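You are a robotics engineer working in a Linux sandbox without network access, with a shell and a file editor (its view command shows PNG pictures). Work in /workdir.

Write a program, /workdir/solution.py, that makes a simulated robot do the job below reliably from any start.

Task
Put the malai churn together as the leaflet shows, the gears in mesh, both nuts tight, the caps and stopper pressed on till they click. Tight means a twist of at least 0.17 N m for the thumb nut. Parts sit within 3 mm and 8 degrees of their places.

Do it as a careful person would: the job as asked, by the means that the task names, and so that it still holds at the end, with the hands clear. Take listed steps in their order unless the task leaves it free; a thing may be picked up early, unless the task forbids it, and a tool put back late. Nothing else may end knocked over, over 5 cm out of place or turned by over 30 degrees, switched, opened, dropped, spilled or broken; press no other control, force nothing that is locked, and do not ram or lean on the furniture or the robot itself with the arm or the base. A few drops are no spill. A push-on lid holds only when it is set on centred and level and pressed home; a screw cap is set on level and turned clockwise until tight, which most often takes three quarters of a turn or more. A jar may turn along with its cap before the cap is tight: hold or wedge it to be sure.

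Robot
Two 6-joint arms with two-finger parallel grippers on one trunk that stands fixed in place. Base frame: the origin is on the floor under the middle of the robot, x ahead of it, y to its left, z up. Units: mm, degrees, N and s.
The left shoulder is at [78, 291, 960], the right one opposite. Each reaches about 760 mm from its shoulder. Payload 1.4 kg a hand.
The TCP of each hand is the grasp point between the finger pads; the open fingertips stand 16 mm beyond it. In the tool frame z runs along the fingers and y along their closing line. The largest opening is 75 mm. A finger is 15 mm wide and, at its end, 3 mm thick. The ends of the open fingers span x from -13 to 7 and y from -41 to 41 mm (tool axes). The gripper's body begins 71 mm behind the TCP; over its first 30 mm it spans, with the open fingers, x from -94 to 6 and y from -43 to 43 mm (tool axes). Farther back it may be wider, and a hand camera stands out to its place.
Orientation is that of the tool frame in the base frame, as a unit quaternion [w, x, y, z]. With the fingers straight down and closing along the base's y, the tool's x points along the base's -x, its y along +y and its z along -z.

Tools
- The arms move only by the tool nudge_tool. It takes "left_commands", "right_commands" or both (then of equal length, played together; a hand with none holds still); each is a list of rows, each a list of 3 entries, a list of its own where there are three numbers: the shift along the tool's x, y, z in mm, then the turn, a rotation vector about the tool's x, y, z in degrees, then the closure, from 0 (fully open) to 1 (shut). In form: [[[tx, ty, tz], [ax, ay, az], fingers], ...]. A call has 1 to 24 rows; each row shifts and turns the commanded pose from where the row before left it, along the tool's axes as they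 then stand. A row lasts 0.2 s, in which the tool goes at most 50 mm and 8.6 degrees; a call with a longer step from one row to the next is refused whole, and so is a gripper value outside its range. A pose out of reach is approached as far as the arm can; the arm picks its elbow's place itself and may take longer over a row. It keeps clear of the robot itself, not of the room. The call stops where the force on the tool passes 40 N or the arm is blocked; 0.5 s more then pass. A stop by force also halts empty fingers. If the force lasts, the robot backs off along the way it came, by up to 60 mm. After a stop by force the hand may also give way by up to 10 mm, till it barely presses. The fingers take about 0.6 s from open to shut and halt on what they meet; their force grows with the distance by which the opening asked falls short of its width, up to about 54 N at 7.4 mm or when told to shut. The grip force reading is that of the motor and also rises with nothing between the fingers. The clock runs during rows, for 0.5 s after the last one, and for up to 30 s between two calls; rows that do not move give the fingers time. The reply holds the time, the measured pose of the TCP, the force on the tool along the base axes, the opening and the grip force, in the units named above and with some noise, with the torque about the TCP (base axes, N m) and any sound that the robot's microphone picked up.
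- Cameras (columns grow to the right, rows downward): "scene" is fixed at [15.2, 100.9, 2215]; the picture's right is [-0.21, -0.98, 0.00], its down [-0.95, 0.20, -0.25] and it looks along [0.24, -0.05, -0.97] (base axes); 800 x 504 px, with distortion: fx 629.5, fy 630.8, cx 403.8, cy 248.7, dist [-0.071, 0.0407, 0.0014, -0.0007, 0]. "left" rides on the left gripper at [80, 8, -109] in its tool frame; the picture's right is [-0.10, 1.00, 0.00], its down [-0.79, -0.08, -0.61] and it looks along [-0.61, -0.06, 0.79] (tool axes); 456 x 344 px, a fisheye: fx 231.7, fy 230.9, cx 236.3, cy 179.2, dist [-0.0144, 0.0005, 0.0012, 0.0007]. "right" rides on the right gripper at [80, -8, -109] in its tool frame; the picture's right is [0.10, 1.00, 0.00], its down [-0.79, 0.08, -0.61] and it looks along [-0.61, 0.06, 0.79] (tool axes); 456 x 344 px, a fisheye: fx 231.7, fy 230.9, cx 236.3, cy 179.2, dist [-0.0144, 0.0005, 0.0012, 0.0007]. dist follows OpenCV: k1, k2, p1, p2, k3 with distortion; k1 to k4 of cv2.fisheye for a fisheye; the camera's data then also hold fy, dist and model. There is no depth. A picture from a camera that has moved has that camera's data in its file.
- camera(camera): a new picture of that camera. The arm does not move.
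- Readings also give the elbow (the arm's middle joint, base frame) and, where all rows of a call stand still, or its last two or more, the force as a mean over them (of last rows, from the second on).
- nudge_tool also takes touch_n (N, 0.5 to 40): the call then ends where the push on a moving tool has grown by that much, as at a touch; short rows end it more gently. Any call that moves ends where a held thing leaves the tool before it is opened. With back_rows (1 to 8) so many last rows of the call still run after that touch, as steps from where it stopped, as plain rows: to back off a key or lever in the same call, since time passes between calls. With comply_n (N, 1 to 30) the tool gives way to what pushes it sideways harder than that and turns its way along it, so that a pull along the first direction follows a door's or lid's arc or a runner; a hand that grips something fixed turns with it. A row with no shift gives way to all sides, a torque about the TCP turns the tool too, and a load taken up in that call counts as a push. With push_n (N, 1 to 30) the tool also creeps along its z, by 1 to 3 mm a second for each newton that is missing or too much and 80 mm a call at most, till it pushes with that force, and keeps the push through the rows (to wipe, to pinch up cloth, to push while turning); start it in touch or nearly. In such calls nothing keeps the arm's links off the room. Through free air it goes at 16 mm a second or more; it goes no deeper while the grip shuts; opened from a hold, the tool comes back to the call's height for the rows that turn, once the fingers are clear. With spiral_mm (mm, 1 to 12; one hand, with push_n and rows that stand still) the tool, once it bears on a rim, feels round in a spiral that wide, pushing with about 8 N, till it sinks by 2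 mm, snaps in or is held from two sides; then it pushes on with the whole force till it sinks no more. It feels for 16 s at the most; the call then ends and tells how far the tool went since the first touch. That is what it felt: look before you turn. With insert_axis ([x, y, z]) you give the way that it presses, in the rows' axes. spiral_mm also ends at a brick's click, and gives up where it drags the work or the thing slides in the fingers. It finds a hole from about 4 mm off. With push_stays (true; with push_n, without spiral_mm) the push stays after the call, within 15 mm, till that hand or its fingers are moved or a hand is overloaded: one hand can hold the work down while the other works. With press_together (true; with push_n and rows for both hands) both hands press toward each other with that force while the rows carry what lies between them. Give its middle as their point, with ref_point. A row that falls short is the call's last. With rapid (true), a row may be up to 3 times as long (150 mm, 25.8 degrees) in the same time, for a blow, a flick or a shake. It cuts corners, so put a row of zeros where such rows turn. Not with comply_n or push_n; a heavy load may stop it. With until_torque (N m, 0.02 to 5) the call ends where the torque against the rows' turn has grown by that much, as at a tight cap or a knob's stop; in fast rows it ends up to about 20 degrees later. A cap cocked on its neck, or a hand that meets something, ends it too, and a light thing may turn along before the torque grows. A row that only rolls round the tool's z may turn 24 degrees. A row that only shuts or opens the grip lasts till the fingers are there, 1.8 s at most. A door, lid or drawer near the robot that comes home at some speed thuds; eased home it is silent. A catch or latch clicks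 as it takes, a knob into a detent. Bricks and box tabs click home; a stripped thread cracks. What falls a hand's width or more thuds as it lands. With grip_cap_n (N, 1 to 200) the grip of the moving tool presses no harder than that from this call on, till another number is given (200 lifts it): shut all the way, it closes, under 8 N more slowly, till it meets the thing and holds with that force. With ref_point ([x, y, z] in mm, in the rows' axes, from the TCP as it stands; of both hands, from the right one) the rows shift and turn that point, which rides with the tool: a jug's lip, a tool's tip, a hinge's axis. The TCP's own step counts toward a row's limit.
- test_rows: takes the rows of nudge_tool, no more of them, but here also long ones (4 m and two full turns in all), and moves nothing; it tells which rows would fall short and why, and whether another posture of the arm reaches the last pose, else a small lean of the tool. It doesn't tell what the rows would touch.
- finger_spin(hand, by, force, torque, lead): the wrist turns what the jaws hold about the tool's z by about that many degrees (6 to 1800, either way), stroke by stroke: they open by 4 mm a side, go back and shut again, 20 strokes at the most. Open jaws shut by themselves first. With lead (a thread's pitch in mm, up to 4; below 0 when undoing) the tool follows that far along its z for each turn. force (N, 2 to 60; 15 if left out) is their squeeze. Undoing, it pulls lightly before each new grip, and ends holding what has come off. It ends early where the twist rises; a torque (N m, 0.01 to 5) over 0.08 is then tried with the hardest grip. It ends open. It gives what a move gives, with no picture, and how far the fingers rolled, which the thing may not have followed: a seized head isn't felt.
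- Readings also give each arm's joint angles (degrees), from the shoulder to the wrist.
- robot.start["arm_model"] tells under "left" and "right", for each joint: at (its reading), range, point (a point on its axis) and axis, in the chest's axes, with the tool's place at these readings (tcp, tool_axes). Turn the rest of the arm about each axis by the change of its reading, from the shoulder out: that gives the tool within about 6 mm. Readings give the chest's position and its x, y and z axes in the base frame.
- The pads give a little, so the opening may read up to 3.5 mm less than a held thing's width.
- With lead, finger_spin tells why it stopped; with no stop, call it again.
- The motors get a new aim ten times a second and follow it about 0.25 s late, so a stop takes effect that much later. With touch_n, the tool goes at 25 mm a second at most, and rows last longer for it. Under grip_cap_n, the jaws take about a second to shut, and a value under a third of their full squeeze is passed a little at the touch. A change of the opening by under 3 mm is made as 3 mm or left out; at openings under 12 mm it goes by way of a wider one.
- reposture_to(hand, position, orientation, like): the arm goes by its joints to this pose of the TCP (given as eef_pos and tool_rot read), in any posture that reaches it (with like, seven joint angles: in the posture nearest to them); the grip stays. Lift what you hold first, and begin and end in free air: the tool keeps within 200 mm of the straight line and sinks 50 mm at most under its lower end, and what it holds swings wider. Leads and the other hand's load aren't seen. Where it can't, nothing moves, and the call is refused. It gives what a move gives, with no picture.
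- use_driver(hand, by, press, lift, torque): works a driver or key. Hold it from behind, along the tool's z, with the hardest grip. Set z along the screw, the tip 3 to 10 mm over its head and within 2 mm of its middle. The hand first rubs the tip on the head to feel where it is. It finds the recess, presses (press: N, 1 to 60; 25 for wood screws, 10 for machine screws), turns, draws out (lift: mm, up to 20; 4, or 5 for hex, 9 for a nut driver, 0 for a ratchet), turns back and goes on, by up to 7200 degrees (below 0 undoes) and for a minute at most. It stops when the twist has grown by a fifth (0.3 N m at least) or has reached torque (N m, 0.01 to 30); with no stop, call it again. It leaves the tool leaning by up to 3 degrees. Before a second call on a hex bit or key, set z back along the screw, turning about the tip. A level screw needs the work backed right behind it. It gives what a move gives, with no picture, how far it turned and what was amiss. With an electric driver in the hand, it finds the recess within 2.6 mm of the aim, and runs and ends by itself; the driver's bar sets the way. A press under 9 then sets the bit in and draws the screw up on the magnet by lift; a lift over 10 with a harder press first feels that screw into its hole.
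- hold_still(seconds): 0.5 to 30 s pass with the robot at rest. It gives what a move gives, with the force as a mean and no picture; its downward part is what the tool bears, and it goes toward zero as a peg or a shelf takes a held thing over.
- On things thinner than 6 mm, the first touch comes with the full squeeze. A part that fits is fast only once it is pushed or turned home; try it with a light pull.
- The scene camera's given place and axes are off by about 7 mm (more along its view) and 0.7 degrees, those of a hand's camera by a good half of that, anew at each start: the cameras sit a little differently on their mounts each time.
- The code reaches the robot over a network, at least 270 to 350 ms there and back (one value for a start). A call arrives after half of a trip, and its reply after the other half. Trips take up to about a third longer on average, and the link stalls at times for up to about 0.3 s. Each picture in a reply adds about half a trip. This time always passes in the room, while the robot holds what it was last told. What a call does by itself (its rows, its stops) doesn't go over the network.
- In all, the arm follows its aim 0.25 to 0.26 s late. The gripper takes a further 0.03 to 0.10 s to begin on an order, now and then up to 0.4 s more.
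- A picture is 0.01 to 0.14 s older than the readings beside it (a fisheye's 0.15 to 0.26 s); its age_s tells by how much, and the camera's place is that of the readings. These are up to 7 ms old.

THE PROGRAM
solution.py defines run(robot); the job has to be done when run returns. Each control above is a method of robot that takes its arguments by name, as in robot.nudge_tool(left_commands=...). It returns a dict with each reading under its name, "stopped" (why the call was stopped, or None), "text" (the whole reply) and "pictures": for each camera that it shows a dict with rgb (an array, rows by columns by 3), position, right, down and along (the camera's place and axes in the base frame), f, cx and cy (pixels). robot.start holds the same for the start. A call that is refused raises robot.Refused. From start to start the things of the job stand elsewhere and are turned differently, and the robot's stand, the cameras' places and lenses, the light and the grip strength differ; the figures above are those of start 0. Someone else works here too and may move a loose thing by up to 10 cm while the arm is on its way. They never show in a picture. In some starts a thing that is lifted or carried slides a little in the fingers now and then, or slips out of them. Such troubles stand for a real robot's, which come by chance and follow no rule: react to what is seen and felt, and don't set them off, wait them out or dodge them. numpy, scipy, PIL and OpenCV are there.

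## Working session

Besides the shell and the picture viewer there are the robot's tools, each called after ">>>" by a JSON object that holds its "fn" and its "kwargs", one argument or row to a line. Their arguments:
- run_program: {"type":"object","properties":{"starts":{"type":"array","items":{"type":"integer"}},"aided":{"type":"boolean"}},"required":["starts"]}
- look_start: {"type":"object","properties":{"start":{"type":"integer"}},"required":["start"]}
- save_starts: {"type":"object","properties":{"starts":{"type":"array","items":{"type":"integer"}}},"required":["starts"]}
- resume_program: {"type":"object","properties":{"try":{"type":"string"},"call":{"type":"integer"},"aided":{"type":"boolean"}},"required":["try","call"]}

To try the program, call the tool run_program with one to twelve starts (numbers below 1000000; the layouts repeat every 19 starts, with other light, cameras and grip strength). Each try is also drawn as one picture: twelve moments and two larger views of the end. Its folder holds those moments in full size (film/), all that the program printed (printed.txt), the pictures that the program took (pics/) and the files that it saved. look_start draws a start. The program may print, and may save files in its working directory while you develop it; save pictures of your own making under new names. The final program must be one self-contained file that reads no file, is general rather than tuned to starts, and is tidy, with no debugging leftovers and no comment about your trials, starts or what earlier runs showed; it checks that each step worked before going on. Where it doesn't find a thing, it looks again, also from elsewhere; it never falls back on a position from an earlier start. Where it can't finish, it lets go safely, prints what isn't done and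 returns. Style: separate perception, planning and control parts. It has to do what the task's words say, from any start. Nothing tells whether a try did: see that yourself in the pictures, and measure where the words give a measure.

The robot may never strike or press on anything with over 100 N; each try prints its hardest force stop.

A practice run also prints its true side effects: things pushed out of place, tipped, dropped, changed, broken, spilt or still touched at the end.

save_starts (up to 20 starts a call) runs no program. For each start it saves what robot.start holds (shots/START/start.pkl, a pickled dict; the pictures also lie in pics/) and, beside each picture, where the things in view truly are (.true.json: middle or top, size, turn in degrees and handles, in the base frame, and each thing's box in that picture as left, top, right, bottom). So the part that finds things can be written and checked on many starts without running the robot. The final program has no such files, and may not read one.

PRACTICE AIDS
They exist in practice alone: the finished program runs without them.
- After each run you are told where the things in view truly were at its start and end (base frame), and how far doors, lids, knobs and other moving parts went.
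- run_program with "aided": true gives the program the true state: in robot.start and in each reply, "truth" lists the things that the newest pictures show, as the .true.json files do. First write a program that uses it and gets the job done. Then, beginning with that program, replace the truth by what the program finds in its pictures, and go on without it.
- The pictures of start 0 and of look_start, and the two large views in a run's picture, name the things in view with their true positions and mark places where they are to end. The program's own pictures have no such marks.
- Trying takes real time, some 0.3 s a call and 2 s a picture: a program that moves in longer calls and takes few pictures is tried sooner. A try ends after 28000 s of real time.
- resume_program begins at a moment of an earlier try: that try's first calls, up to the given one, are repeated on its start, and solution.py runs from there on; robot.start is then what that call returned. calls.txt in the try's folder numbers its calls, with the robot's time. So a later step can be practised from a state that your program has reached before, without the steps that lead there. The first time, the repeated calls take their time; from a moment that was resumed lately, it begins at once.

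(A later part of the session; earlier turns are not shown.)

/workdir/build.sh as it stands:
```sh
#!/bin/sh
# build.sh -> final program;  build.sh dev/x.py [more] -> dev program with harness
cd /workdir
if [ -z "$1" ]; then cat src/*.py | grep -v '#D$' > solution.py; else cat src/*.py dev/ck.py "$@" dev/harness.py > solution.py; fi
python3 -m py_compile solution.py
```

```bash
cd /workdir && cat src/h_job.py; cat dev/ck.py dev/harness.py dev/none.py
```

```text
class Mover:
    """Moves the arms along free ways; only one of them is away from its resting place at a time."""

    def __init__(self, rig, world):
        self.rig, self.world = rig, world

    def travel(self, arm, q, **options):
        if q is None:
            raise Trouble(f"that is out of the {arm.hand} arm's reach")
        if q is not arm.home:
            self.park(self.rig.other(arm))
        planner = Planner(self.world, arm)
        legs = planner.route(arm.q, q, **options) or planner.detour(arm.q, q)
        if legs is None:
            raise Trouble(f"there is no free way for the {arm.hand} arm")
        arm.follow(*legs)

    def travel_to(self, arm, T, **options):
        self.travel(arm, arm.kin.ik(T, 0.0), **options)

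    def park(self, arm):
        if np.abs(arm.q - arm.home).max() > 4:
            self.travel(arm, arm.home)

    def glide(self, arm, T, pace=0.5, free=True):
        leg = Planner(self.world, arm).straight(arm.T, T)
        if leg is None:
            raise Trouble(f"the {arm.hand} arm cannot go straight on")
        arm.follow(leg, pace=pace, free=free)

    def rise(self, arm, by):
        leg = Planner(self.world, arm).raised(arm.q, arm.T[2, 3] + by)
        if leg:
            arm.follow(leg, pace=0.5, free=False)

    def lower(self, arm, T):
        """Goes down to T in stages, so that the force stays low if the part sticks."""
        for _ in range(8):
            above = arm.T[2, 3] - T[2, 3]
            self.glide(arm, shifted(T, EZ * max(0.0, above - 24)), 0.3, False)
            sank = above - (arm.T[2, 3] - T[2, 3])
            log(' lower %.1f %.1f' % (above, sank), arm.force)  #D
            if above <= 24 or sank < 12:
                break


# ======================================================================================================
# The job: finding things
# ======================================================================================================

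class Scout:
    """Looks round with the hand cameras, and keeps the world up to date."""

    STATIONS = [(300, 310, 965, 0, -8), (370, 330, 960, 40, 5), (300, 320, 965, 90, -5), (400, 300, 960, -25, 15),
                (330, 170, 965, -20, -6), (400, 130, 965, -85, 5), (270, 90, 975, -50, 10), (290, 250, 965, -100, -12)]

    def __init__(self, mover):
        self.mover, self.world, self.arms, self.album = mover, mover.world, mover.rig.arms, []

    def survey(self):
        """Pictures of the whole table, from well above all that stands on it."""
        views = []
        for arm in self.arms:
            for station in self.STATIONS:
                arm.follow([arm.station(*station)])
                views.append(arm.look())
            arm.follow([arm.home])
        return views

    def get_bearings(self):
        """Finds the cameras' mounts, the arms' errors and all that is large. Returns the pot."""
        world = self.world
        for arm in self.arms:
            arm.follow([arm.home])
        for arm in self.arms:
            arm.follow([arm.station(330, 300, 960, 0, 10)])
            views = []
            for width in (20, 48, OPEN):
                arm.open_to(width)
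                views.append(arm.look())
            arm.mount, borne = find_mount(views, arm.mount)
            log('mount', borne)  #D
            arm.follow([arm.home])
        self.album = views = self.survey()
        own = {arm: [view for view in views if view.arm is arm] for arm in self.arms}
        world.boards = [find_board(own[arm], side)[1] for arm, side in zip(self.arms, (1, -1))]
        borne = calibrate(self.arms, views, world.boards, world.boards, (25, 18, 12, 8, 5, 3, 3, 2, 2))
        for arm in self.arms:
            arm.white = table_colour(own[arm], world.boards)
        world.front, world.wall = find_table_edges(views, world.boards)
        world.fixtures.append(find_leaflet(views, world.boards)[1])
        score, pot = find_pot(views, (180, -300), (700, 300))
        score2, spindle, holder = find_spindle(views, world.boards)
        log('bearings', borne, score, score2, pot.T[:3, 3], world.front, world.wall)  #D
        world.parts += [pot, spindle, holder]
        self.search([place.name for place in LEAFLET_STEPS], list(views))
        return pot

    def look_at(self, point, size):
        """Pictures of all within size of a point, from three sides."""
        arm = min(self.arms, key=lambda arm: level_distance(point, arm.kin.foot))
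        outward, views = heading(point - arm.kin.foot), []
        for swerve in (55, 0, -55) if arm.q[5] < 0 else (-55, 0, 55):
            q = Planner(self.world, arm).viewpoint(point, size, outward + swerve)
            if q is not None:
                self.mover.travel(arm, q)
                views.append(arm.look())
        if len(self.album) < 60 and views:
            self.album = self.album + views
            calibrate(self.arms, self.album, self.world.boards, self.world.boards, (3, 2))
        return views

    def count(self, name):
        return sum(part.name == name for part in self.world.parts)

    def examine(self, name, spot):
        """Looks closely at a spot where the named part may be, and notes what it is."""
        views = self.look_at(spot, SOLIDS[name].radius + 5)
        names = next((pair for pair in LOOKALIKES if name in pair), [name])
        score, part = strongest(recognise(other, spot, views, self.world) for other in names) if views else (0, None)
        log('examine', name, spot[:2], '%.2f' % score, part and (part.name, part.middle, 'tilt %.0f' % tilt(part.T), part.flat, truth(part)), [int(np.linalg.norm(v.T[:3, 3] - spot)) for v in views])  #D
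        if score > 0.36:
            self.world.parts.append(part)

    def search(self, names, views, tries=4):
        """Examines what resembles the named parts in the views, till there are as many as the leaflet shows."""
        for name in (name for name in KINDS if name in names):
            tried, needed = [], sum(place.name == name for place in LEAFLET_STEPS)
            while self.count(name) < needed and len(tried) < tries + needed:
                fresh = (spot for spot in sightings(views, name, self.world) if all(level_distance(spot, old) > 20 for old in tried))
                spot = next(fresh, None)
                if spot is None:
                    break
                tried.append(spot)
                self.examine(name, centred(spot, nearest(views, spot, 4), name))

    def find_again(self, part):
        """Seeks a part that is not known to be where it was: there, round about, and then on the whole table."""
        self.world.parts.remove(part)
        before, spot = self.count(part.name), np.array([*part.middle[:2], BOARD_TOP + 5])
        self.search([part.name], self.look_at(spot, 110), 2)
        if self.count(part.name) == before:
            self.find_anywhere(part.name)

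    def find_anywhere(self, name):
        for arm in self.arms:
            self.mover.park(arm)
        self.search([name], self.survey())


# ======================================================================================================
# The job: handling things
# ======================================================================================================

class Missing(Trouble):
    """A part is not where it was thought to be."""

    def __init__(self, part):
        super().__init__(f"the {part.name} is not where it was")
        self.part = part


class Handler:
    """Takes parts, puts them down and fits them to the churn, watching all the while."""

    def __init__(self, mover, churn):
        self.mover, self.world, self.churn = mover, mover.world, churn

    def confirm(self, part, view):
        """Fits a part that is about to be taken to a picture from just above it."""
        before, others = part.T, self.world.near(part)
        match = slide(part, [view], others, 7)
        spread = [3, 3, 0.3, 0.3, 0.3, 5] if part.flat else [3, 3, 0.5, 1.5, 1.5, 2]
        borne = fit(part, [view], information(spread) + spin_lock(part), others)
        alike = likeness(part, [view], []) if part.name in KINDS else 1.0
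        log('confirm', part.name, 'match %.2f borne %.2f alike %.2f' % (match, borne, alike), difference(part.T, before), truth(part))  #D
        if borne < 0.22 or alike < 0.25:
            part.T = before
            raise Missing(part)

    def pick(self, arm, part, grip):
        mover, T = self.mover, part.T @ grip.T
        mover.travel_to(arm, shifted(T, -30 * T[:3, 2]))
        arm.open_to(grip.width + 12)
        self.confirm(part, arm.look())
        T, point = part.T @ grip.T, apply(inv(grip.T), grip.pinch)
        mover.glide(arm, shifted(T, EZ * 1.5))
        arm.relax()
        log(' at', difference(arm.T, T), 'lean %.0f' % lean(T), arm.q)  #D
        for _ in range(5):
            high = apply(arm.T, point)[2] - apply(T, point)[2]
            arm.trim(point, apply(T, point) - arm.drift(point) * max(high, 0), within=1.2)
            high = apply(arm.T, point)[2] - apply(T, point)[2]
            if high <= grip.slack:
                break
            log(' dip %.1f' % high, arm.dip(high, point))  #D
        guess = inv(arm.T) @ part.T
        arm.open_to(0)
        log(' closed', difference(arm.T, T), arm.width, grip.width)  #D
        if not grip.width - 4.5 < arm.width < grip.width + 2.5:
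            arm.open_to(grip.width + 12)
            mover.rise(arm, 40)
            raise Missing(part)
        arm.held = Held(part, grip, shifted(guess, -EY * apply(guess, grip.pinch)[1]))
        arm.burden = WEIGHTS.get(part.name, 0.0)
        mover.rise(arm, 35)
        see_held(arm.look(), [2, 0.3, 0.7, 0.6, 2, 3])

    def let_go(self, arm, gap=8.0):
        held, arm.burden = arm.held, 0.0
        arm.relax()
        held.body.T, arm.held = arm.T @ held.T, None
        arm.open_to(held.grip.width + gap)

    def transfer(self, arm, part, grip, T):
        """Takes the part and puts it down at the pose T."""
        mover = self.mover
        self.pick(arm, part, grip)
        mover.travel_to(arm, shifted(T, EZ * 30) @ inv(arm.held.T), cruise=TABLE + 25 if part.name == "pot" else CRUISE)
        see_held(arm.look(), [1, 0.2, 1, 0.3, 1.5, 1])
        mover.glide(arm, shifted(T, EZ * 8) @ inv(arm.held.T), free=False)
        arm.burden = 0.0
        mover.glide(arm, shifted(T, -EZ) @ inv(arm.held.T), 0.3, False)
        for _ in range(3):
            high = (arm.T @ arm.held.T)[2, 3] - T[2, 3]
            log(' put high %.1f' % high, difference(arm.T @ arm.held.T, T), 'lean %.0f' % lean(arm.T), arm.force)  #D
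            if high < 1.0 or arm.dip(high + 1) < 0.3 and high < 3:
                break
        arm.look()  #D
        self.let_go(arm, 12 if part.name == "pot" else 8)
        mover.glide(arm, shifted(arm.T, -35 * arm.T[:3, 2]), 0.3, False)

    def aim_at(self, arm, place, k, yaw):
        """Hovers over a mouth, and trims till the part is in line with it."""
        churn = self.churn
        self.mover.glide(arm, churn.mouth(place, k, yaw, 5) @ inv(arm.held.T), free=False)
        arm.relax()
        for attempt in range(4):
            view = arm.look()
            see_held(view, [0.5, 0.2, 0.3, 0.3, 0.5, 1])
            churn.see(view)
            point, mouth, now = arm.held.T[:3, 3], churn.mouth(place, k, yaw), arm.T @ arm.held.T
            goal = mouth[:3, 3] - arm.drift(point) * (now[2, 3] - mouth[2, 3])
            turn = 0.0 if place.yaws is ANY_YAW else difference(mouth, now)[5]
            log(' hover gap %.1f' % (now[2, 3] - mouth[2, 3]), 'miss', (goal - now[:3, 3])[:2], 'turn', difference(mouth, now)[3:])  #D
            if level_distance(goal, now[:3, 3]) < 0.5 and abs(turn) < (0.5 if place.name == "lid" else 2) or attempt == 3:
                break
            arm.trim(point, goal, turn)

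    def enter(self, arm, place, k, yaw):
        self.aim_at(arm, place, k, yaw)
        point, mouth = arm.held.T[:3, 3], self.churn.mouth(place, k, yaw)
        depth = lambda: mouth[2, 3] - apply(arm.T, point)[2]
        enough = min(5.0, mouth[2, 3] - self.churn.seat(place, yaw, place.drop)[2, 3] - 2.0)
        for more in (2, 4, 7, 10):
            arm.dip(enough + more - depth(), point)
            log(' dip to %.1f of %.1f' % (depth(), enough), arm.force)  #D
            if depth() >= enough:
                return
        arm.look()  #D
        for radius, twist in ((1.0, 6), (2.0, 14)):
            arm.wiggle(point, radius, twist)
            log(' wiggled to %.1f of %.1f' % (depth(), enough), arm.force)  #D
            if depth() >= enough:
                return

    def mount(self, arm, part, grip, place, yaw):
        mover, churn = self.mover, self.churn
        self.pick(arm, part, grip)
        mover.travel_to(arm, churn.mouth(place, 0, yaw, 28) @ inv(arm.held.T))
        view = arm.look()
        see_held(view, [1, 0.2, 1, 0.3, 1.5, 1])
        churn.see(view, True)
        for k in range(len(place.mouths)):
            self.enter(arm, place, k, yaw)
        mover.lower(arm, churn.seat(place, yaw, place.drop - 2) @ inv(arm.held.T))
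        log(' DOWN', difference(arm.T @ arm.held.T, churn.seat(place, yaw)), arm.force)  #D
        high = lambda: (arm.T @ arm.held.T)[2, 3] - churn.seat(place, yaw, place.drop)[2, 3]
        if high() > 4 and place.home is None:
            arm.look()  #D
            arm.wiggle(arm.held.T[:3, 3], 1.0, 14)
            mover.lower(arm, churn.seat(place, yaw, place.drop - 2) @ inv(arm.held.T))
            log(' DOWN', difference(arm.T @ arm.held.T, churn.seat(place, yaw)), arm.force)  #D
        if place.home in ("push", "click"):
            arm.look()  #D
            for force in (8, 14, 20, 26):
                clicked = arm.press(force)
                log(' PRESSED', difference(arm.T @ arm.held.T, churn.seat(place, yaw)), arm.force)  #D
                if clicked:
                    break
        arm.look()  #D
        self.let_go(arm) if place.home != "screw" else self.tighten(arm)
        part.T = churn.seat(place, yaw)
        churn.add(part, place)
        mover.rise(arm, churn.mouth(place, 0, yaw, 22)[2, 3] - part.T[2, 3])
        view = arm.look()
        churn.see(view, True)
        before = part.T
        score = churn.refit(part, [view], information([0.5, 0.5, 4, 0.5, 0.5, 4]) + spin_lock(part), reaches=(6, 4, 3, 2, 2))
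        log('PLACED', part.name, '%.2f' % score, difference(part.T, before), truth(part))  #D

    def tighten(self, arm):
        arm.relax()
        arm.held = None
        for _ in range(4):
            if arm.spin(0.25, 1.0):
                break
        arm.look()  #D


# ======================================================================================================
# The job: the leaflet's steps
# ======================================================================================================

class Job:
    def __init__(self, robot):
        self.rig, self.world = Rig(robot), World()
        self.mover = Mover(self.rig, self.world)
        self.scout = Scout(self.mover)
        self.churn = Churn(self.scout.get_bearings())
        self.handler = Handler(self.mover, self.churn)

    def arms_for(self, part):
        return sorted(self.rig.arms, key=lambda arm: level_distance(part.middle, arm.kin.foot))

    def bring_pot(self):
        pot = self.churn["pot"]
        plan = plan_pot(self.world, self.rig.arms, pot)
        log('===== pot', pot.T[:3, 3], plan and (plan[1].hand, plan[3][:3, 3]))  #D
        if plan:
            _, arm, grip, T = plan
            self.handler.transfer(arm, pot, grip, T)
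            self.churn.views = []
            self.churn.see(arm.look(), True)

    def restage(self, part):
        for arm in self.arms_for(part):
            plan = plan_restage(self.world, arm, part)
            if plan:
                log('RESTAGE', part.name, 'tilt %.0f -> %.0f' % (tilt(part.T), tilt(plan[2])), 'score %.1f' % plan[0], plan[2][:3, 3], 'cost', plan[1].cost)  #D
                self.handler.transfer(arm, part, *plan[1:])
                self.world.parts.remove(part)
                self.scout.examine(part.name, np.array([*part.middle[:2], BOARD_TOP + 5]))
                return
        raise Trouble(f"there is no way to take the {part.name}")

    def try_step(self, place):
        """Goes a step toward getting the part to its place. Tells whether it is there."""
        parts = [part for part in self.world.parts if part.name == place.name and part not in self.churn.parts]
        if not parts:
            self.scout.find_anywhere(place.name)
            return False
        parts.sort(key=lambda part: tilt(part.T))
        for part in parts:
            for arm in self.arms_for(part):
                plan = plan_mount(self.world, arm, part, self.churn, place)
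                if plan:
                    self.handler.mount(arm, part, plan[1], place, plan[2])
                    return True
        self.restage(parts[0])
        return False

    def recover(self, trouble):
        for arm in self.rig.arms:
            if arm.held:
                raise trouble
        if isinstance(trouble, Missing):
            self.scout.find_again(trouble.part)

    def do(self, place):
        log('=====', place.name, ck(self))  #D
        for _ in range(6):
            try:
                if self.try_step(place):
                    return True
            except Trouble as trouble:
                log('TROUBLE', trouble, ck(self))  #D
                self.recover(trouble)
        return False


def run(robot):
    job = Job(robot)
    job.bring_pot()
    for place in LEAFLET_STEPS:
        if not job.do(place):
            print("Not done:", place.name)
            break
    for arm in job.rig.arms:
        job.mover.park(arm)
# ---- checkpoints ----
import pickle, zlib, io, os, glob
def picture_file(d, v):
    fs = sorted((f for f in glob.glob(getattr(v, 'folder', d) + '/pics/*.png') if not f.split('/')[-1].startswith('000')), key=lambda f: int(f.split('/')[-1].split('_')[0]))
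    v.folder = getattr(v, 'folder', d); return fs[v.index]
def _named():
    d = {('S', k): v for k, v in SOLIDS.items()}; d.update({('S', 'SLAB'): SLAB, ('S', 'BOARD'): BOARD, ('S', 'LEAFLET'): LEAFLET})
    d.update({('P', k): v for k, v in enumerate(LEAFLET_STEPS)})
    d.update({('C', k): v for k, v in globals().items() if isinstance(v, type) and v.__module__ == Body.__module__})
    return d
def _new(c): return c.__new__(c)
def save_ck(obj, path):
    ids = {id(v): k for k, v in _named().items()}; ids[id(_new)] = ('F', '_new')
    class P(pickle.Pickler):
        def persistent_id(s, o):
            if type(o).__name__ in ('Logged', 'FakeRobot'): return ('R', 0)
            return ids.get(id(o))
        def reducer_override(s, o):
            if id(type(o)) in ids and not isinstance(o, (type, Exception)):
                st = dict(o.__dict__)
                if isinstance(o, View): st['light'] = None
                return _new, (type(o),), st
            return NotImplemented
    f = io.BytesIO(); P(f).dump(obj); open(path, 'wb').write(zlib.compress(f.getvalue(), 1))
def load_ck(path, robot=None):
    d = _named(); d[('R', 0)] = robot; made = []
    def new(c): o = c.__new__(c); made.append(o); return o
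    d[('F', '_new')] = new
    class U(pickle.Unpickler):
        def persistent_load(s, k): return d[tuple(k)]
    obj = U(io.BytesIO(zlib.decompress(open(path, 'rb').read()))).load()
    for o in made:
        if isinstance(o, View): o.rgb = cv2.imread(picture_file(os.path.dirname(path), o))[..., ::-1].copy(); o.light = cv2.GaussianBlur(LINEAR[o.rgb], (0, 0), 0.6)
    return obj
# ---- dev harness ----
import pickle, time, traceback, os, sys
cv2.setNumThreads(1)
np.set_printoptions(precision=2, suppress=True, linewidth=170)
CALLS, LOOKS, NOTES, TAG = [], [], [], [None]
LOGF = open('log.txt', 'w')
def log(*a):
    print(f'[{len(CALLS)} {time.process_time():.0f}s]', *a, file=LOGF, flush=True)
class Logged:
    def __init__(s, robot): s.robot = robot; s.start = robot.start; s.Refused = robot.Refused; s.truth = {}; s.note(robot.start)
    def note(s, r):
        seen = {}
        for t in r.get('truth') or []: seen.setdefault(t['name'], []).append(t)
        s.truth.update(seen)
    def __getattr__(s, name):
        def f(**kw):
            r = getattr(s.robot, name)(**kw); s.note(r)
            k = {a: b for a, b in r.items() if a != 'pictures' and (a != 'text' or r['stopped'] or 'heard' in b or name not in ('nudge_tool', 'camera'))}
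            k['pictures'] = {c: {a: b for a, b in p.items() if a != 'rgb'} for c, p in (r.get('pictures') or {}).items()}
            CALLS.append((name, kw, k)); return r
        return f
_look = Arm.look
def look(self):
    v = _look(self); v.call = len(CALLS); v.index = len(LOOKS)
    LOOKS.append(dict(call=len(CALLS), hand=self.hand, q=v.q, width=v.width, strangers=v.strangers[v.strangers[:, 3] > 8].astype(np.float32), tag=TAG[0], by=sys._getframe(1).f_code.co_name, held=self.held and (self.held.body.name, self.held.T.copy()), white=self.white, errors=self.kin.errors.copy(), mount=self.mount.copy(), strain=self.aim - self.reading))
    return v
Arm.look = look
_learn = Friction.learn
def learn(self, way, load, lead):
    NOTES.append(('friction', id(self), way.copy(), load.copy(), lead.copy(), self.lead(way, load))); _learn(self, way, load, lead)
Friction.learn = learn
SENDS = []
_send = Arm.send
def send(self, aims, **o):
    rec = dict(hand=self.hand, by=sys._getframe(1).f_code.co_name, call=len(CALLS), aim0=self.aim.copy(), r0=self.reading.copy(), q0=self.q.copy(), aims=np.array(aims), way=self.way.copy(),
               held=self.held.body.name if self.held else None, burden=self.burden, terms=self.friction.terms.copy(), goal=sys._getframe(1).f_locals.get('last'), load=self.kin.gravity(self.q))
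    try: return _send(self, aims, **o)
    finally: rec.update(r1=self.reading.copy(), q1=self.q.copy(), load1=self.kin.gravity(self.q), force=self.force.copy()); SENDS.append(rec)
Arm.send = send
AB = {'churn pot':'pot','churn spindle':'spindle','churn paddle':'paddle','paddle spacer':'spacer','churn lid':'lid','brass bush':'bush','small gear':'gear','thrust ring':'ring','crank gear':'crank','axle cap':'axle cap','spindle cap':'spindle cap','filler stopper':'stopper','thumb nut':'nut'}
ROBOT = [None]
def truth(part):
    ts = [t for k, v in ROBOT[0].truth.items() if AB.get(k) == part.name for t in v]
    if not ts: return ''
    t = min(ts, key=lambda t: np.linalg.norm(part.middle - t['centre']))
    return 'TRUE %s yaw %d tilt %d err %s' % (t['centre'], t['yaw'], t.get('tilt', 0), (part.middle - t['centre']).round(1))
def ck(job):
    save_ck(job, f'ck_{len(CALLS)}.pkl'); return f'ck_{len(CALLS)} rss {resource.getrusage(0).ru_maxrss // 1024}'
import resource
_run = run
def run(robot):
    lg = ROBOT[0] = Logged(robot)
    try: _run(lg)
    except Exception: log(traceback.format_exc()); print(traceback.format_exc()[-150:])
    finally:
        st = {a: b for a, b in robot.start.items() if a != 'pictures'}
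        st['pictures'] = {c: {a: b for a, b in p.items() if a != 'rgb'} for c, p in (robot.start.get('pictures') or {}).items()}
        pickle.dump(dict(start=st, calls=CALLS, looks=LOOKS, notes=NOTES, sends=SENDS), open('log.pkl', 'wb'))
```

```bash
cd /workdir && ./build.sh dev/none.py && cat dev/t4.py && cat dev/off.py | head -90 && ls runs | tail -5
```

```text
exec(open('/workdir/dev/r1.py').read().split("if __name__")[0])
for path in sorted(glob.glob('/workdir/runs/01[23]_*'))[int(sys.argv[1])::2]:
    L=dataset(path.split('/')[-1])[0]; W,vs,sc=scene(L); arms=L['rig'].arms
    for a in arms: a.q=a.home; a.width=40
    for t in L['parts']:
        n=AB[t['name']]; c=np.array([*t['centre'][:2],755.])
        if n in KINDS:
            s,b=recognise(n,c,nearest(L['views'],c,3),W)
            if s>.36: W.parts.append(b)
    pot=W.parts[0]; t0=time.time(); pl=plan_pot(W,arms,pot)
    print(L['n'],'pot',pot.T[:2,3].round(),'awk %.0f'%awkwardness(pot.T,arms),pl and (pl[1].hand,pl[3][:2,3],'awk %.0f'%awkwardness(pl[3],arms),'lean %.0f'%lean(pl[2].T)),'%.1fs'%(time.time()-t0))
    if pl: pot.T=pl[3]
    ch=Churn(pot)
    for place in LEAFLET_STEPS:
        parts=sorted([p for p in W.parts if p.name==place.name and p not in ch.parts],key=lambda p:tilt(p.T))
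        if not parts: print('   missing',place.name); continue
        p=parts[0]; arm=min(arms,key=lambda a:level_distance(p.middle,a.kin.foot)); t0=time.time()
        for k in range(3):
            pm=plan_mount(W,arm,p,ch,place)
            if pm: break
            pr=plan_restage(W,arm,p)
            print('   restage',p.name,'r %.0f'%level_distance(p.middle,arm.kin.foot),'tilt %.0f'%tilt(p.T),pr and '-> %.0f score %.1f leans %.0f %.0f cost %.1f'%(tilt(pr[2]),pr[0],lean(p.T@pr[1].T),lean(pr[2]@pr[1].T),pr[1].cost),'%.1fs'%(time.time()-t0),flush=True)
            if not pr: break
            T=pr[2]; z=T[:3,2]; tl=tilt(T)
            p.T=pose(T[:3,3],swing(z,EZ if tl<50 else -EZ if tl>130 else unit(z*[1,1,0]))@T[:3,:3])
            if tl>130: p.T=p.T@pose(EZ*2*KINDS[p.name].centre[2],rot(EX*180))
            W.set_down(p)
        if not pm: print('   NO MOUNT',p.name)
        elif pm[0]<12 : print('   low mount',p.name,'%.1f'%pm[0])
        p.T=ch.seat(place,pm[2] if pm else place.yaws[0]); ch.add(p,place)
"""offline loader: exec src, give fake arms and views from a logged run"""
import glob, pickle, sys, os, time, json
def log(*a): print(*a)
def truth(p): return ''
def ck(j): return ''
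for f in sorted(glob.glob('/workdir/src/*.py')): exec(compile(open(f).read(), f, 'exec'))
exec(open('/workdir/dev/ck.py').read())
np.set_printoptions(precision=2, suppress=True, linewidth=190)
class FakeRobot:
    def __init__(s, start): s.start = start
def load_run(path):
    path = glob.glob(f'/workdir/runs/{path}*')[0] if not os.path.isdir(path) else path
    L = pickle.load(open(path + '/log.pkl', 'rb')); L['path'] = path
    files = sorted((f for f in glob.glob(path + '/pics/*.png') if not f.split('/')[-1].startswith('000')), key=lambda f: int(f.split('/')[-1].split('_')[0]))
    for lk, f in zip(L['looks'][::-1], files[::-1]): lk['file'] = f; assert lk['hand'] in f
    L['rig'] = Rig(FakeRobot(L['start']))
    return L
def view_of(L, lk, keep=False):
    arm = L['rig'].arms[HANDS.index(lk['hand'])]
    pic = dict(L['calls'][lk['call'] - 1][2]['pictures'][lk['hand']])
    pic['rgb'] = cv2.imread(lk['file'])[..., ::-1].copy()
    arm.q, arm.width = lk['q'], lk['width']
    arm.mount = lk['mount']
    if not keep and len(lk['errors']) == 17: arm.kin.errors = lk['errors']
    v = View(pic, arm, lk['strangers']); v.tag, v.call, v.rgb = lk['tag'], lk['call'], pic['rgb']
    return v
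def sheet(ims, cols, name, scale=1):
    h = max(i.shape[0] for i in ims); w = max(i.shape[1] for i in ims)
    rows = -(-len(ims) // cols); S = np.zeros((rows * h, cols * w, 3), np.uint8)
    for k, i in enumerate(ims): S[k // cols * h:k // cols * h + i.shape[0], k % cols * w:k % cols * w + i.shape[1]] = i
    if scale != 1: S = cv2.resize(S, None, fx=scale, fy=scale, interpolation=cv2.INTER_AREA if scale < 1 else cv2.INTER_CUBIC)
    cv2.imwrite('/workdir/tmp/' + name + '.png', S[..., ::-1])
def zoom(v, centre, half, size=300, bodies=(), others=(), text=None, gain=1.0, extra=()):
    """crop round a 3d point; half in mm"""
    c = v.project(np.array(centre, float)); hp = half * v.focal[0] / np.linalg.norm(centre - v.T[:3, 3]); k = size / 2 / hp
    M = np.array([[k, 0, size / 2 - k * c[0]], [0, k, size / 2 - k * c[1]]])
    im = cv2.warpAffine(v.rgb, M, (size, size), flags=cv2.INTER_CUBIC)
    if gain != 1: im = (255 * (im / 255.) ** (1 / gain)).astype(np.uint8)
    for b in bodies:
        e = edges_of(b, v, [o for o in others if o is not b])
        if e is not None:
            for p in e.uv * k + M[:, 2]: cv2.circle(im, tuple(np.rint(p * 16).astype(int).tolist()), 10, (0, 255, 0), -1, cv2.LINE_AA, 4)
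    for P, col in extra:
        for p in v.project(np.atleast_2d(P)) * k + M[:, 2]: cv2.circle(im, tuple(np.rint(p * 16).astype(int).tolist()), 14, col, -1, cv2.LINE_AA, 4)
    if text: cv2.putText(im, text, (3, 13), cv2.FONT_HERSHEY_SIMPLEX, .42, (255, 0, 255), 1, cv2.LINE_AA)
    return im
def truth_of(L):
    T={}
    for r in [L['start']]+[c[2] for c in L['calls']]:
        seen={}
        for t in r.get('truth') or []: seen.setdefault(t['name'],[]).append(t)
        for k,v in seen.items(): T.setdefault(k,v)
    return T
def overlay(v, bodies, k=2):
    im = cv2.resize(v.rgb, None, fx=k, fy=k, interpolation=cv2.INTER_CUBIC)
    for b in bodies:
        e = edges_of(b, v, [o for o in bodies if o is not b])
        if e is not None:
            for p in (e.uv + .5) * k - .5: cv2.circle(im, tuple(np.rint(p * 16).astype(int).tolist()), 12, (255, 0, 255), -1, cv2.LINE_AA, 4)
    return im
def dataset(pattern='01[23]_*', recal=False):
    out=[]
    for path in sorted(glob.glob('/workdir/runs/'+pattern)):
        L=load_run(path); arms=L['rig'].arms
        al=[view_of(L,lk) for lk in L['looks'] if lk['tag']!='mount']; vs=[v for v in al if v.tag=='survey']
        if recal or not os.path.exists(path+'/cal.pkl'):
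            boards=[find_board([v for v in vs if v.arm is arm],side)[1] for arm,side in zip(arms,(1,-1))]
            for views,rs in ((vs,(25,18,12,8,5,3,3,2,2)),(al,(5,3,3,2,2,2))):
                for v in al: v.locate()
                calibrate(arms,views,boards,boards,rs)
            pickle.dump(dict(errors=[a.kin.errors for a in arms],boards=[b.T for b in boards]),open(path+'/cal.pkl','wb'))
        c=pickle.load(open(path+'/cal.pkl','rb'))
        for a,e in zip(arms,c['errors']): a.kin.errors=e.copy()
        for v in al: v.locate()
        L['views']=al; L['boards']=[Body('board',BOARD,t) for t in c['boards']]; L['n']=int(path.split('start')[-1])
        L['parts']=[t for t in L['start']['truth'] if 'board' not in t['name'] and 'leaf' not in t['name']]
        out.append(L)
    return out
def near_views(L, c, dmax=215):
    c=np.array(c,float); vs=[v for v in L['views'] if np.linalg.norm(v.T[:3,3]-c)<dmax and v.shows(v.project(c+np.array([[0,0,0],[12,0,0],[-12,0,0],[0,12,0],[0,-12,0]]))).all()]
    return sorted(vs,key=lambda v:np.linalg.norm(v.T[:3,3]-c))
AB = {'churn pot':'pot','churn spindle':'spindle','churn paddle':'paddle','paddle spacer':'spacer','churn lid':'lid','brass bush':'bush','small gear':'gear','thrust ring':'ring','crank gear':'crank','axle cap':'axle cap','spindle cap':'spindle cap','filler stopper':'stopper','thumb nut':'nut'}
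014_start4
015_start13
015_start4
016_start4
017_start4
```

>>> {"fn": "run_program", "kwargs": {
  "starts": [7,0],
  "aided": true
}}

```text
start 7: the program ran to its end; ended at 1362 s after 663 calls; force stops 0; side effects: none; picture: runs/018_start7/film.png
truly, at the start (base frame, mm): churn pot middle [456.0, -51.0, 792.0], turned 19.0 degrees; churn spindle middle [305.0, 169.0, 810.0], turned -92.0 degrees; churn paddle middle [280.0, 241.0, 759.0], turned -26.0 degrees; churn paddle middle [456.0, 123.0, 759.0], turned -166.0 degrees; paddle spacer middle [361.0, 198.0, 754.0], turned 69.0 degrees; churn lid middle [543.0, 294.0, 768.0], turned -21.0 degrees; brass bush middle [343.0, -412.0, 757.0], turned -159.0 degrees; small gear middle [264.0, -391.0, 749.0], turned 28.0 degrees; thrust ring middle [407.0, -424.0, 752.0], turned 144.0 degrees; crank gear middle [341.0, -274.0, 771.0], turned -171.0 degrees; axle cap middle [444.0, -344.0, 757.0], turned 15.0 degrees; spindle cap middle [374.0, -364.0, 757.0], turned 121.0 degrees; filler stopper middle [437.0, -287.0, 758.0], turned 91.0 degrees; thumb nut middle [543.0, -269.0, 757.0], turned 95.0 degrees; thumb nut middle [508.0, -316.0, 757.0], turned -77.0 degrees; gear board middle [441.0, -339.0, 745.0], turned -92.0 degrees
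truly, at the end (base frame, mm): churn pot middle [307.0, -16.0, 792.0], turned -24.0 degrees; churn lid middle [307.0, -17.0, 844.0], turned -24.0 degrees; brass bush middle [307.0, -17.0, 832.0], turned -106.0 degrees; small gear middle [307.0, -17.0, 848.0], turned 46.0 degrees; crank gear middle [324.0, 23.0, 861.0], turned -24.0 degrees; axle cap middle [444.0, -344.0, 757.0], turned 15.0 degrees; spindle cap middle [307.0, -16.0, 865.0], turned -169.0 degrees; filler stopper middle [292.0, -50.0, 833.0], turned 155.0 degrees; thumb nut middle [374.0, -45.0, 844.0], turned -16.0 degrees; thumb nut middle [240.0, 13.0, 844.0], turned -128.0 degrees; paddle board middle [396.0, 237.0, 754.0], turned -91.0 degrees; gear board middle [441.0, -339.0, 745.0], turned -92.0 degrees
rr_shape, indices, axis)]
           ~~~^^^^^^^^^^^^^^^^^^^^^^^^^^^^^^^^^^^^^^^^^^^^^^^^
IndexError: index -1 is out of bounds for axis 0 with size 0

start 0: the program ran to its end; ended at 693 s after 356 calls; force stops 0; side effects: none; picture: runs/018_start0/film.png
truly, at the start (base frame, mm): churn pot middle [466.0, 73.0, 792.0], turned 178.0 degrees; churn spindle middle [370.0, 305.0, 810.0], turned -98.0 degrees; churn paddle middle [317.0, 383.0, 751.0], turned -140.0 degrees; churn paddle middle [323.0, 510.0, 751.0], turned -102.0 degrees; paddle spacer middle [464.0, 241.0, 754.0], turned 150.0 degrees; churn lid middle [554.0, 442.0, 769.0], turned 140.0 degrees; brass bush middle [470.0, -218.0, 757.0], turned -141.0 degrees; small gear middle [319.0, -231.0, 755.0], turned 2.0 degrees; thrust ring middle [517.0, -281.0, 752.0], turned -73.0 degrees; crank gear middle [481.0, -139.0, 771.0], turned -35.0 degrees; axle cap middle [412.0, -178.0, 757.0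], turned 89.0 degrees; spindle cap middle [311.0, -189.0, 747.0], turned 47.0 degrees; filler stopper middle [580.0, -266.0, 758.0], turned -159.0 degrees; thumb nut middle [396.0, -268.0, 757.0], turned -164.0 degrees; thumb nut middle [604.0, -131.0, 757.0], turned -16.0 degrees; paddle board middle [470.0, 361.0, 754.0], turned -98.0 degrees
truly, at the end (base frame, mm): churn pot middle [362.0, 4.0, 792.0], turned 124.0 degrees; churn spindle middle [362.0, 4.0, 806.0], turned -114.0 degrees; churn paddle middle [317.0, 383.0, 751.0], turned -140.0 degrees; churn paddle middle [401.0, 392.0, 761.0], turned -172.0 degrees; paddle spacer middle [464.0, 241.0, 754.0], turned 150.0 degrees; churn lid middle [555.0, 442.0, 769.0], turned 140.0 degrees; brass bush middle [470.0, -218.0, 757.0], turned -141.0 degrees; small gear middle [319.0, -231.0, 755.0], turned 2.0 degrees; thrust ring middle [517.0, -281.0, 752.0], turned -73.0 degrees; crank gear middle [533.0, -146.0, 771.0], turned -38.0 degrees; axle cap middle [412.0, -178.0, 757.0], turned 89.0 degrees; spindle cap middle [311.0, -189.0, 747.0], turned 47.0 degrees; filler stopper middle [580.0, -266.0, 758.0], turned -159.0 degrees; thumb nut middle [396.0, -268.0, 757.0], turned -164.0 degrees; thumb nut middle [604.0, -131.0, 757.0], turned -16.0 degrees; paddle board middle [470.0, 361.0, 754.0], turned -98.0 degrees
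Not done: paddle
```

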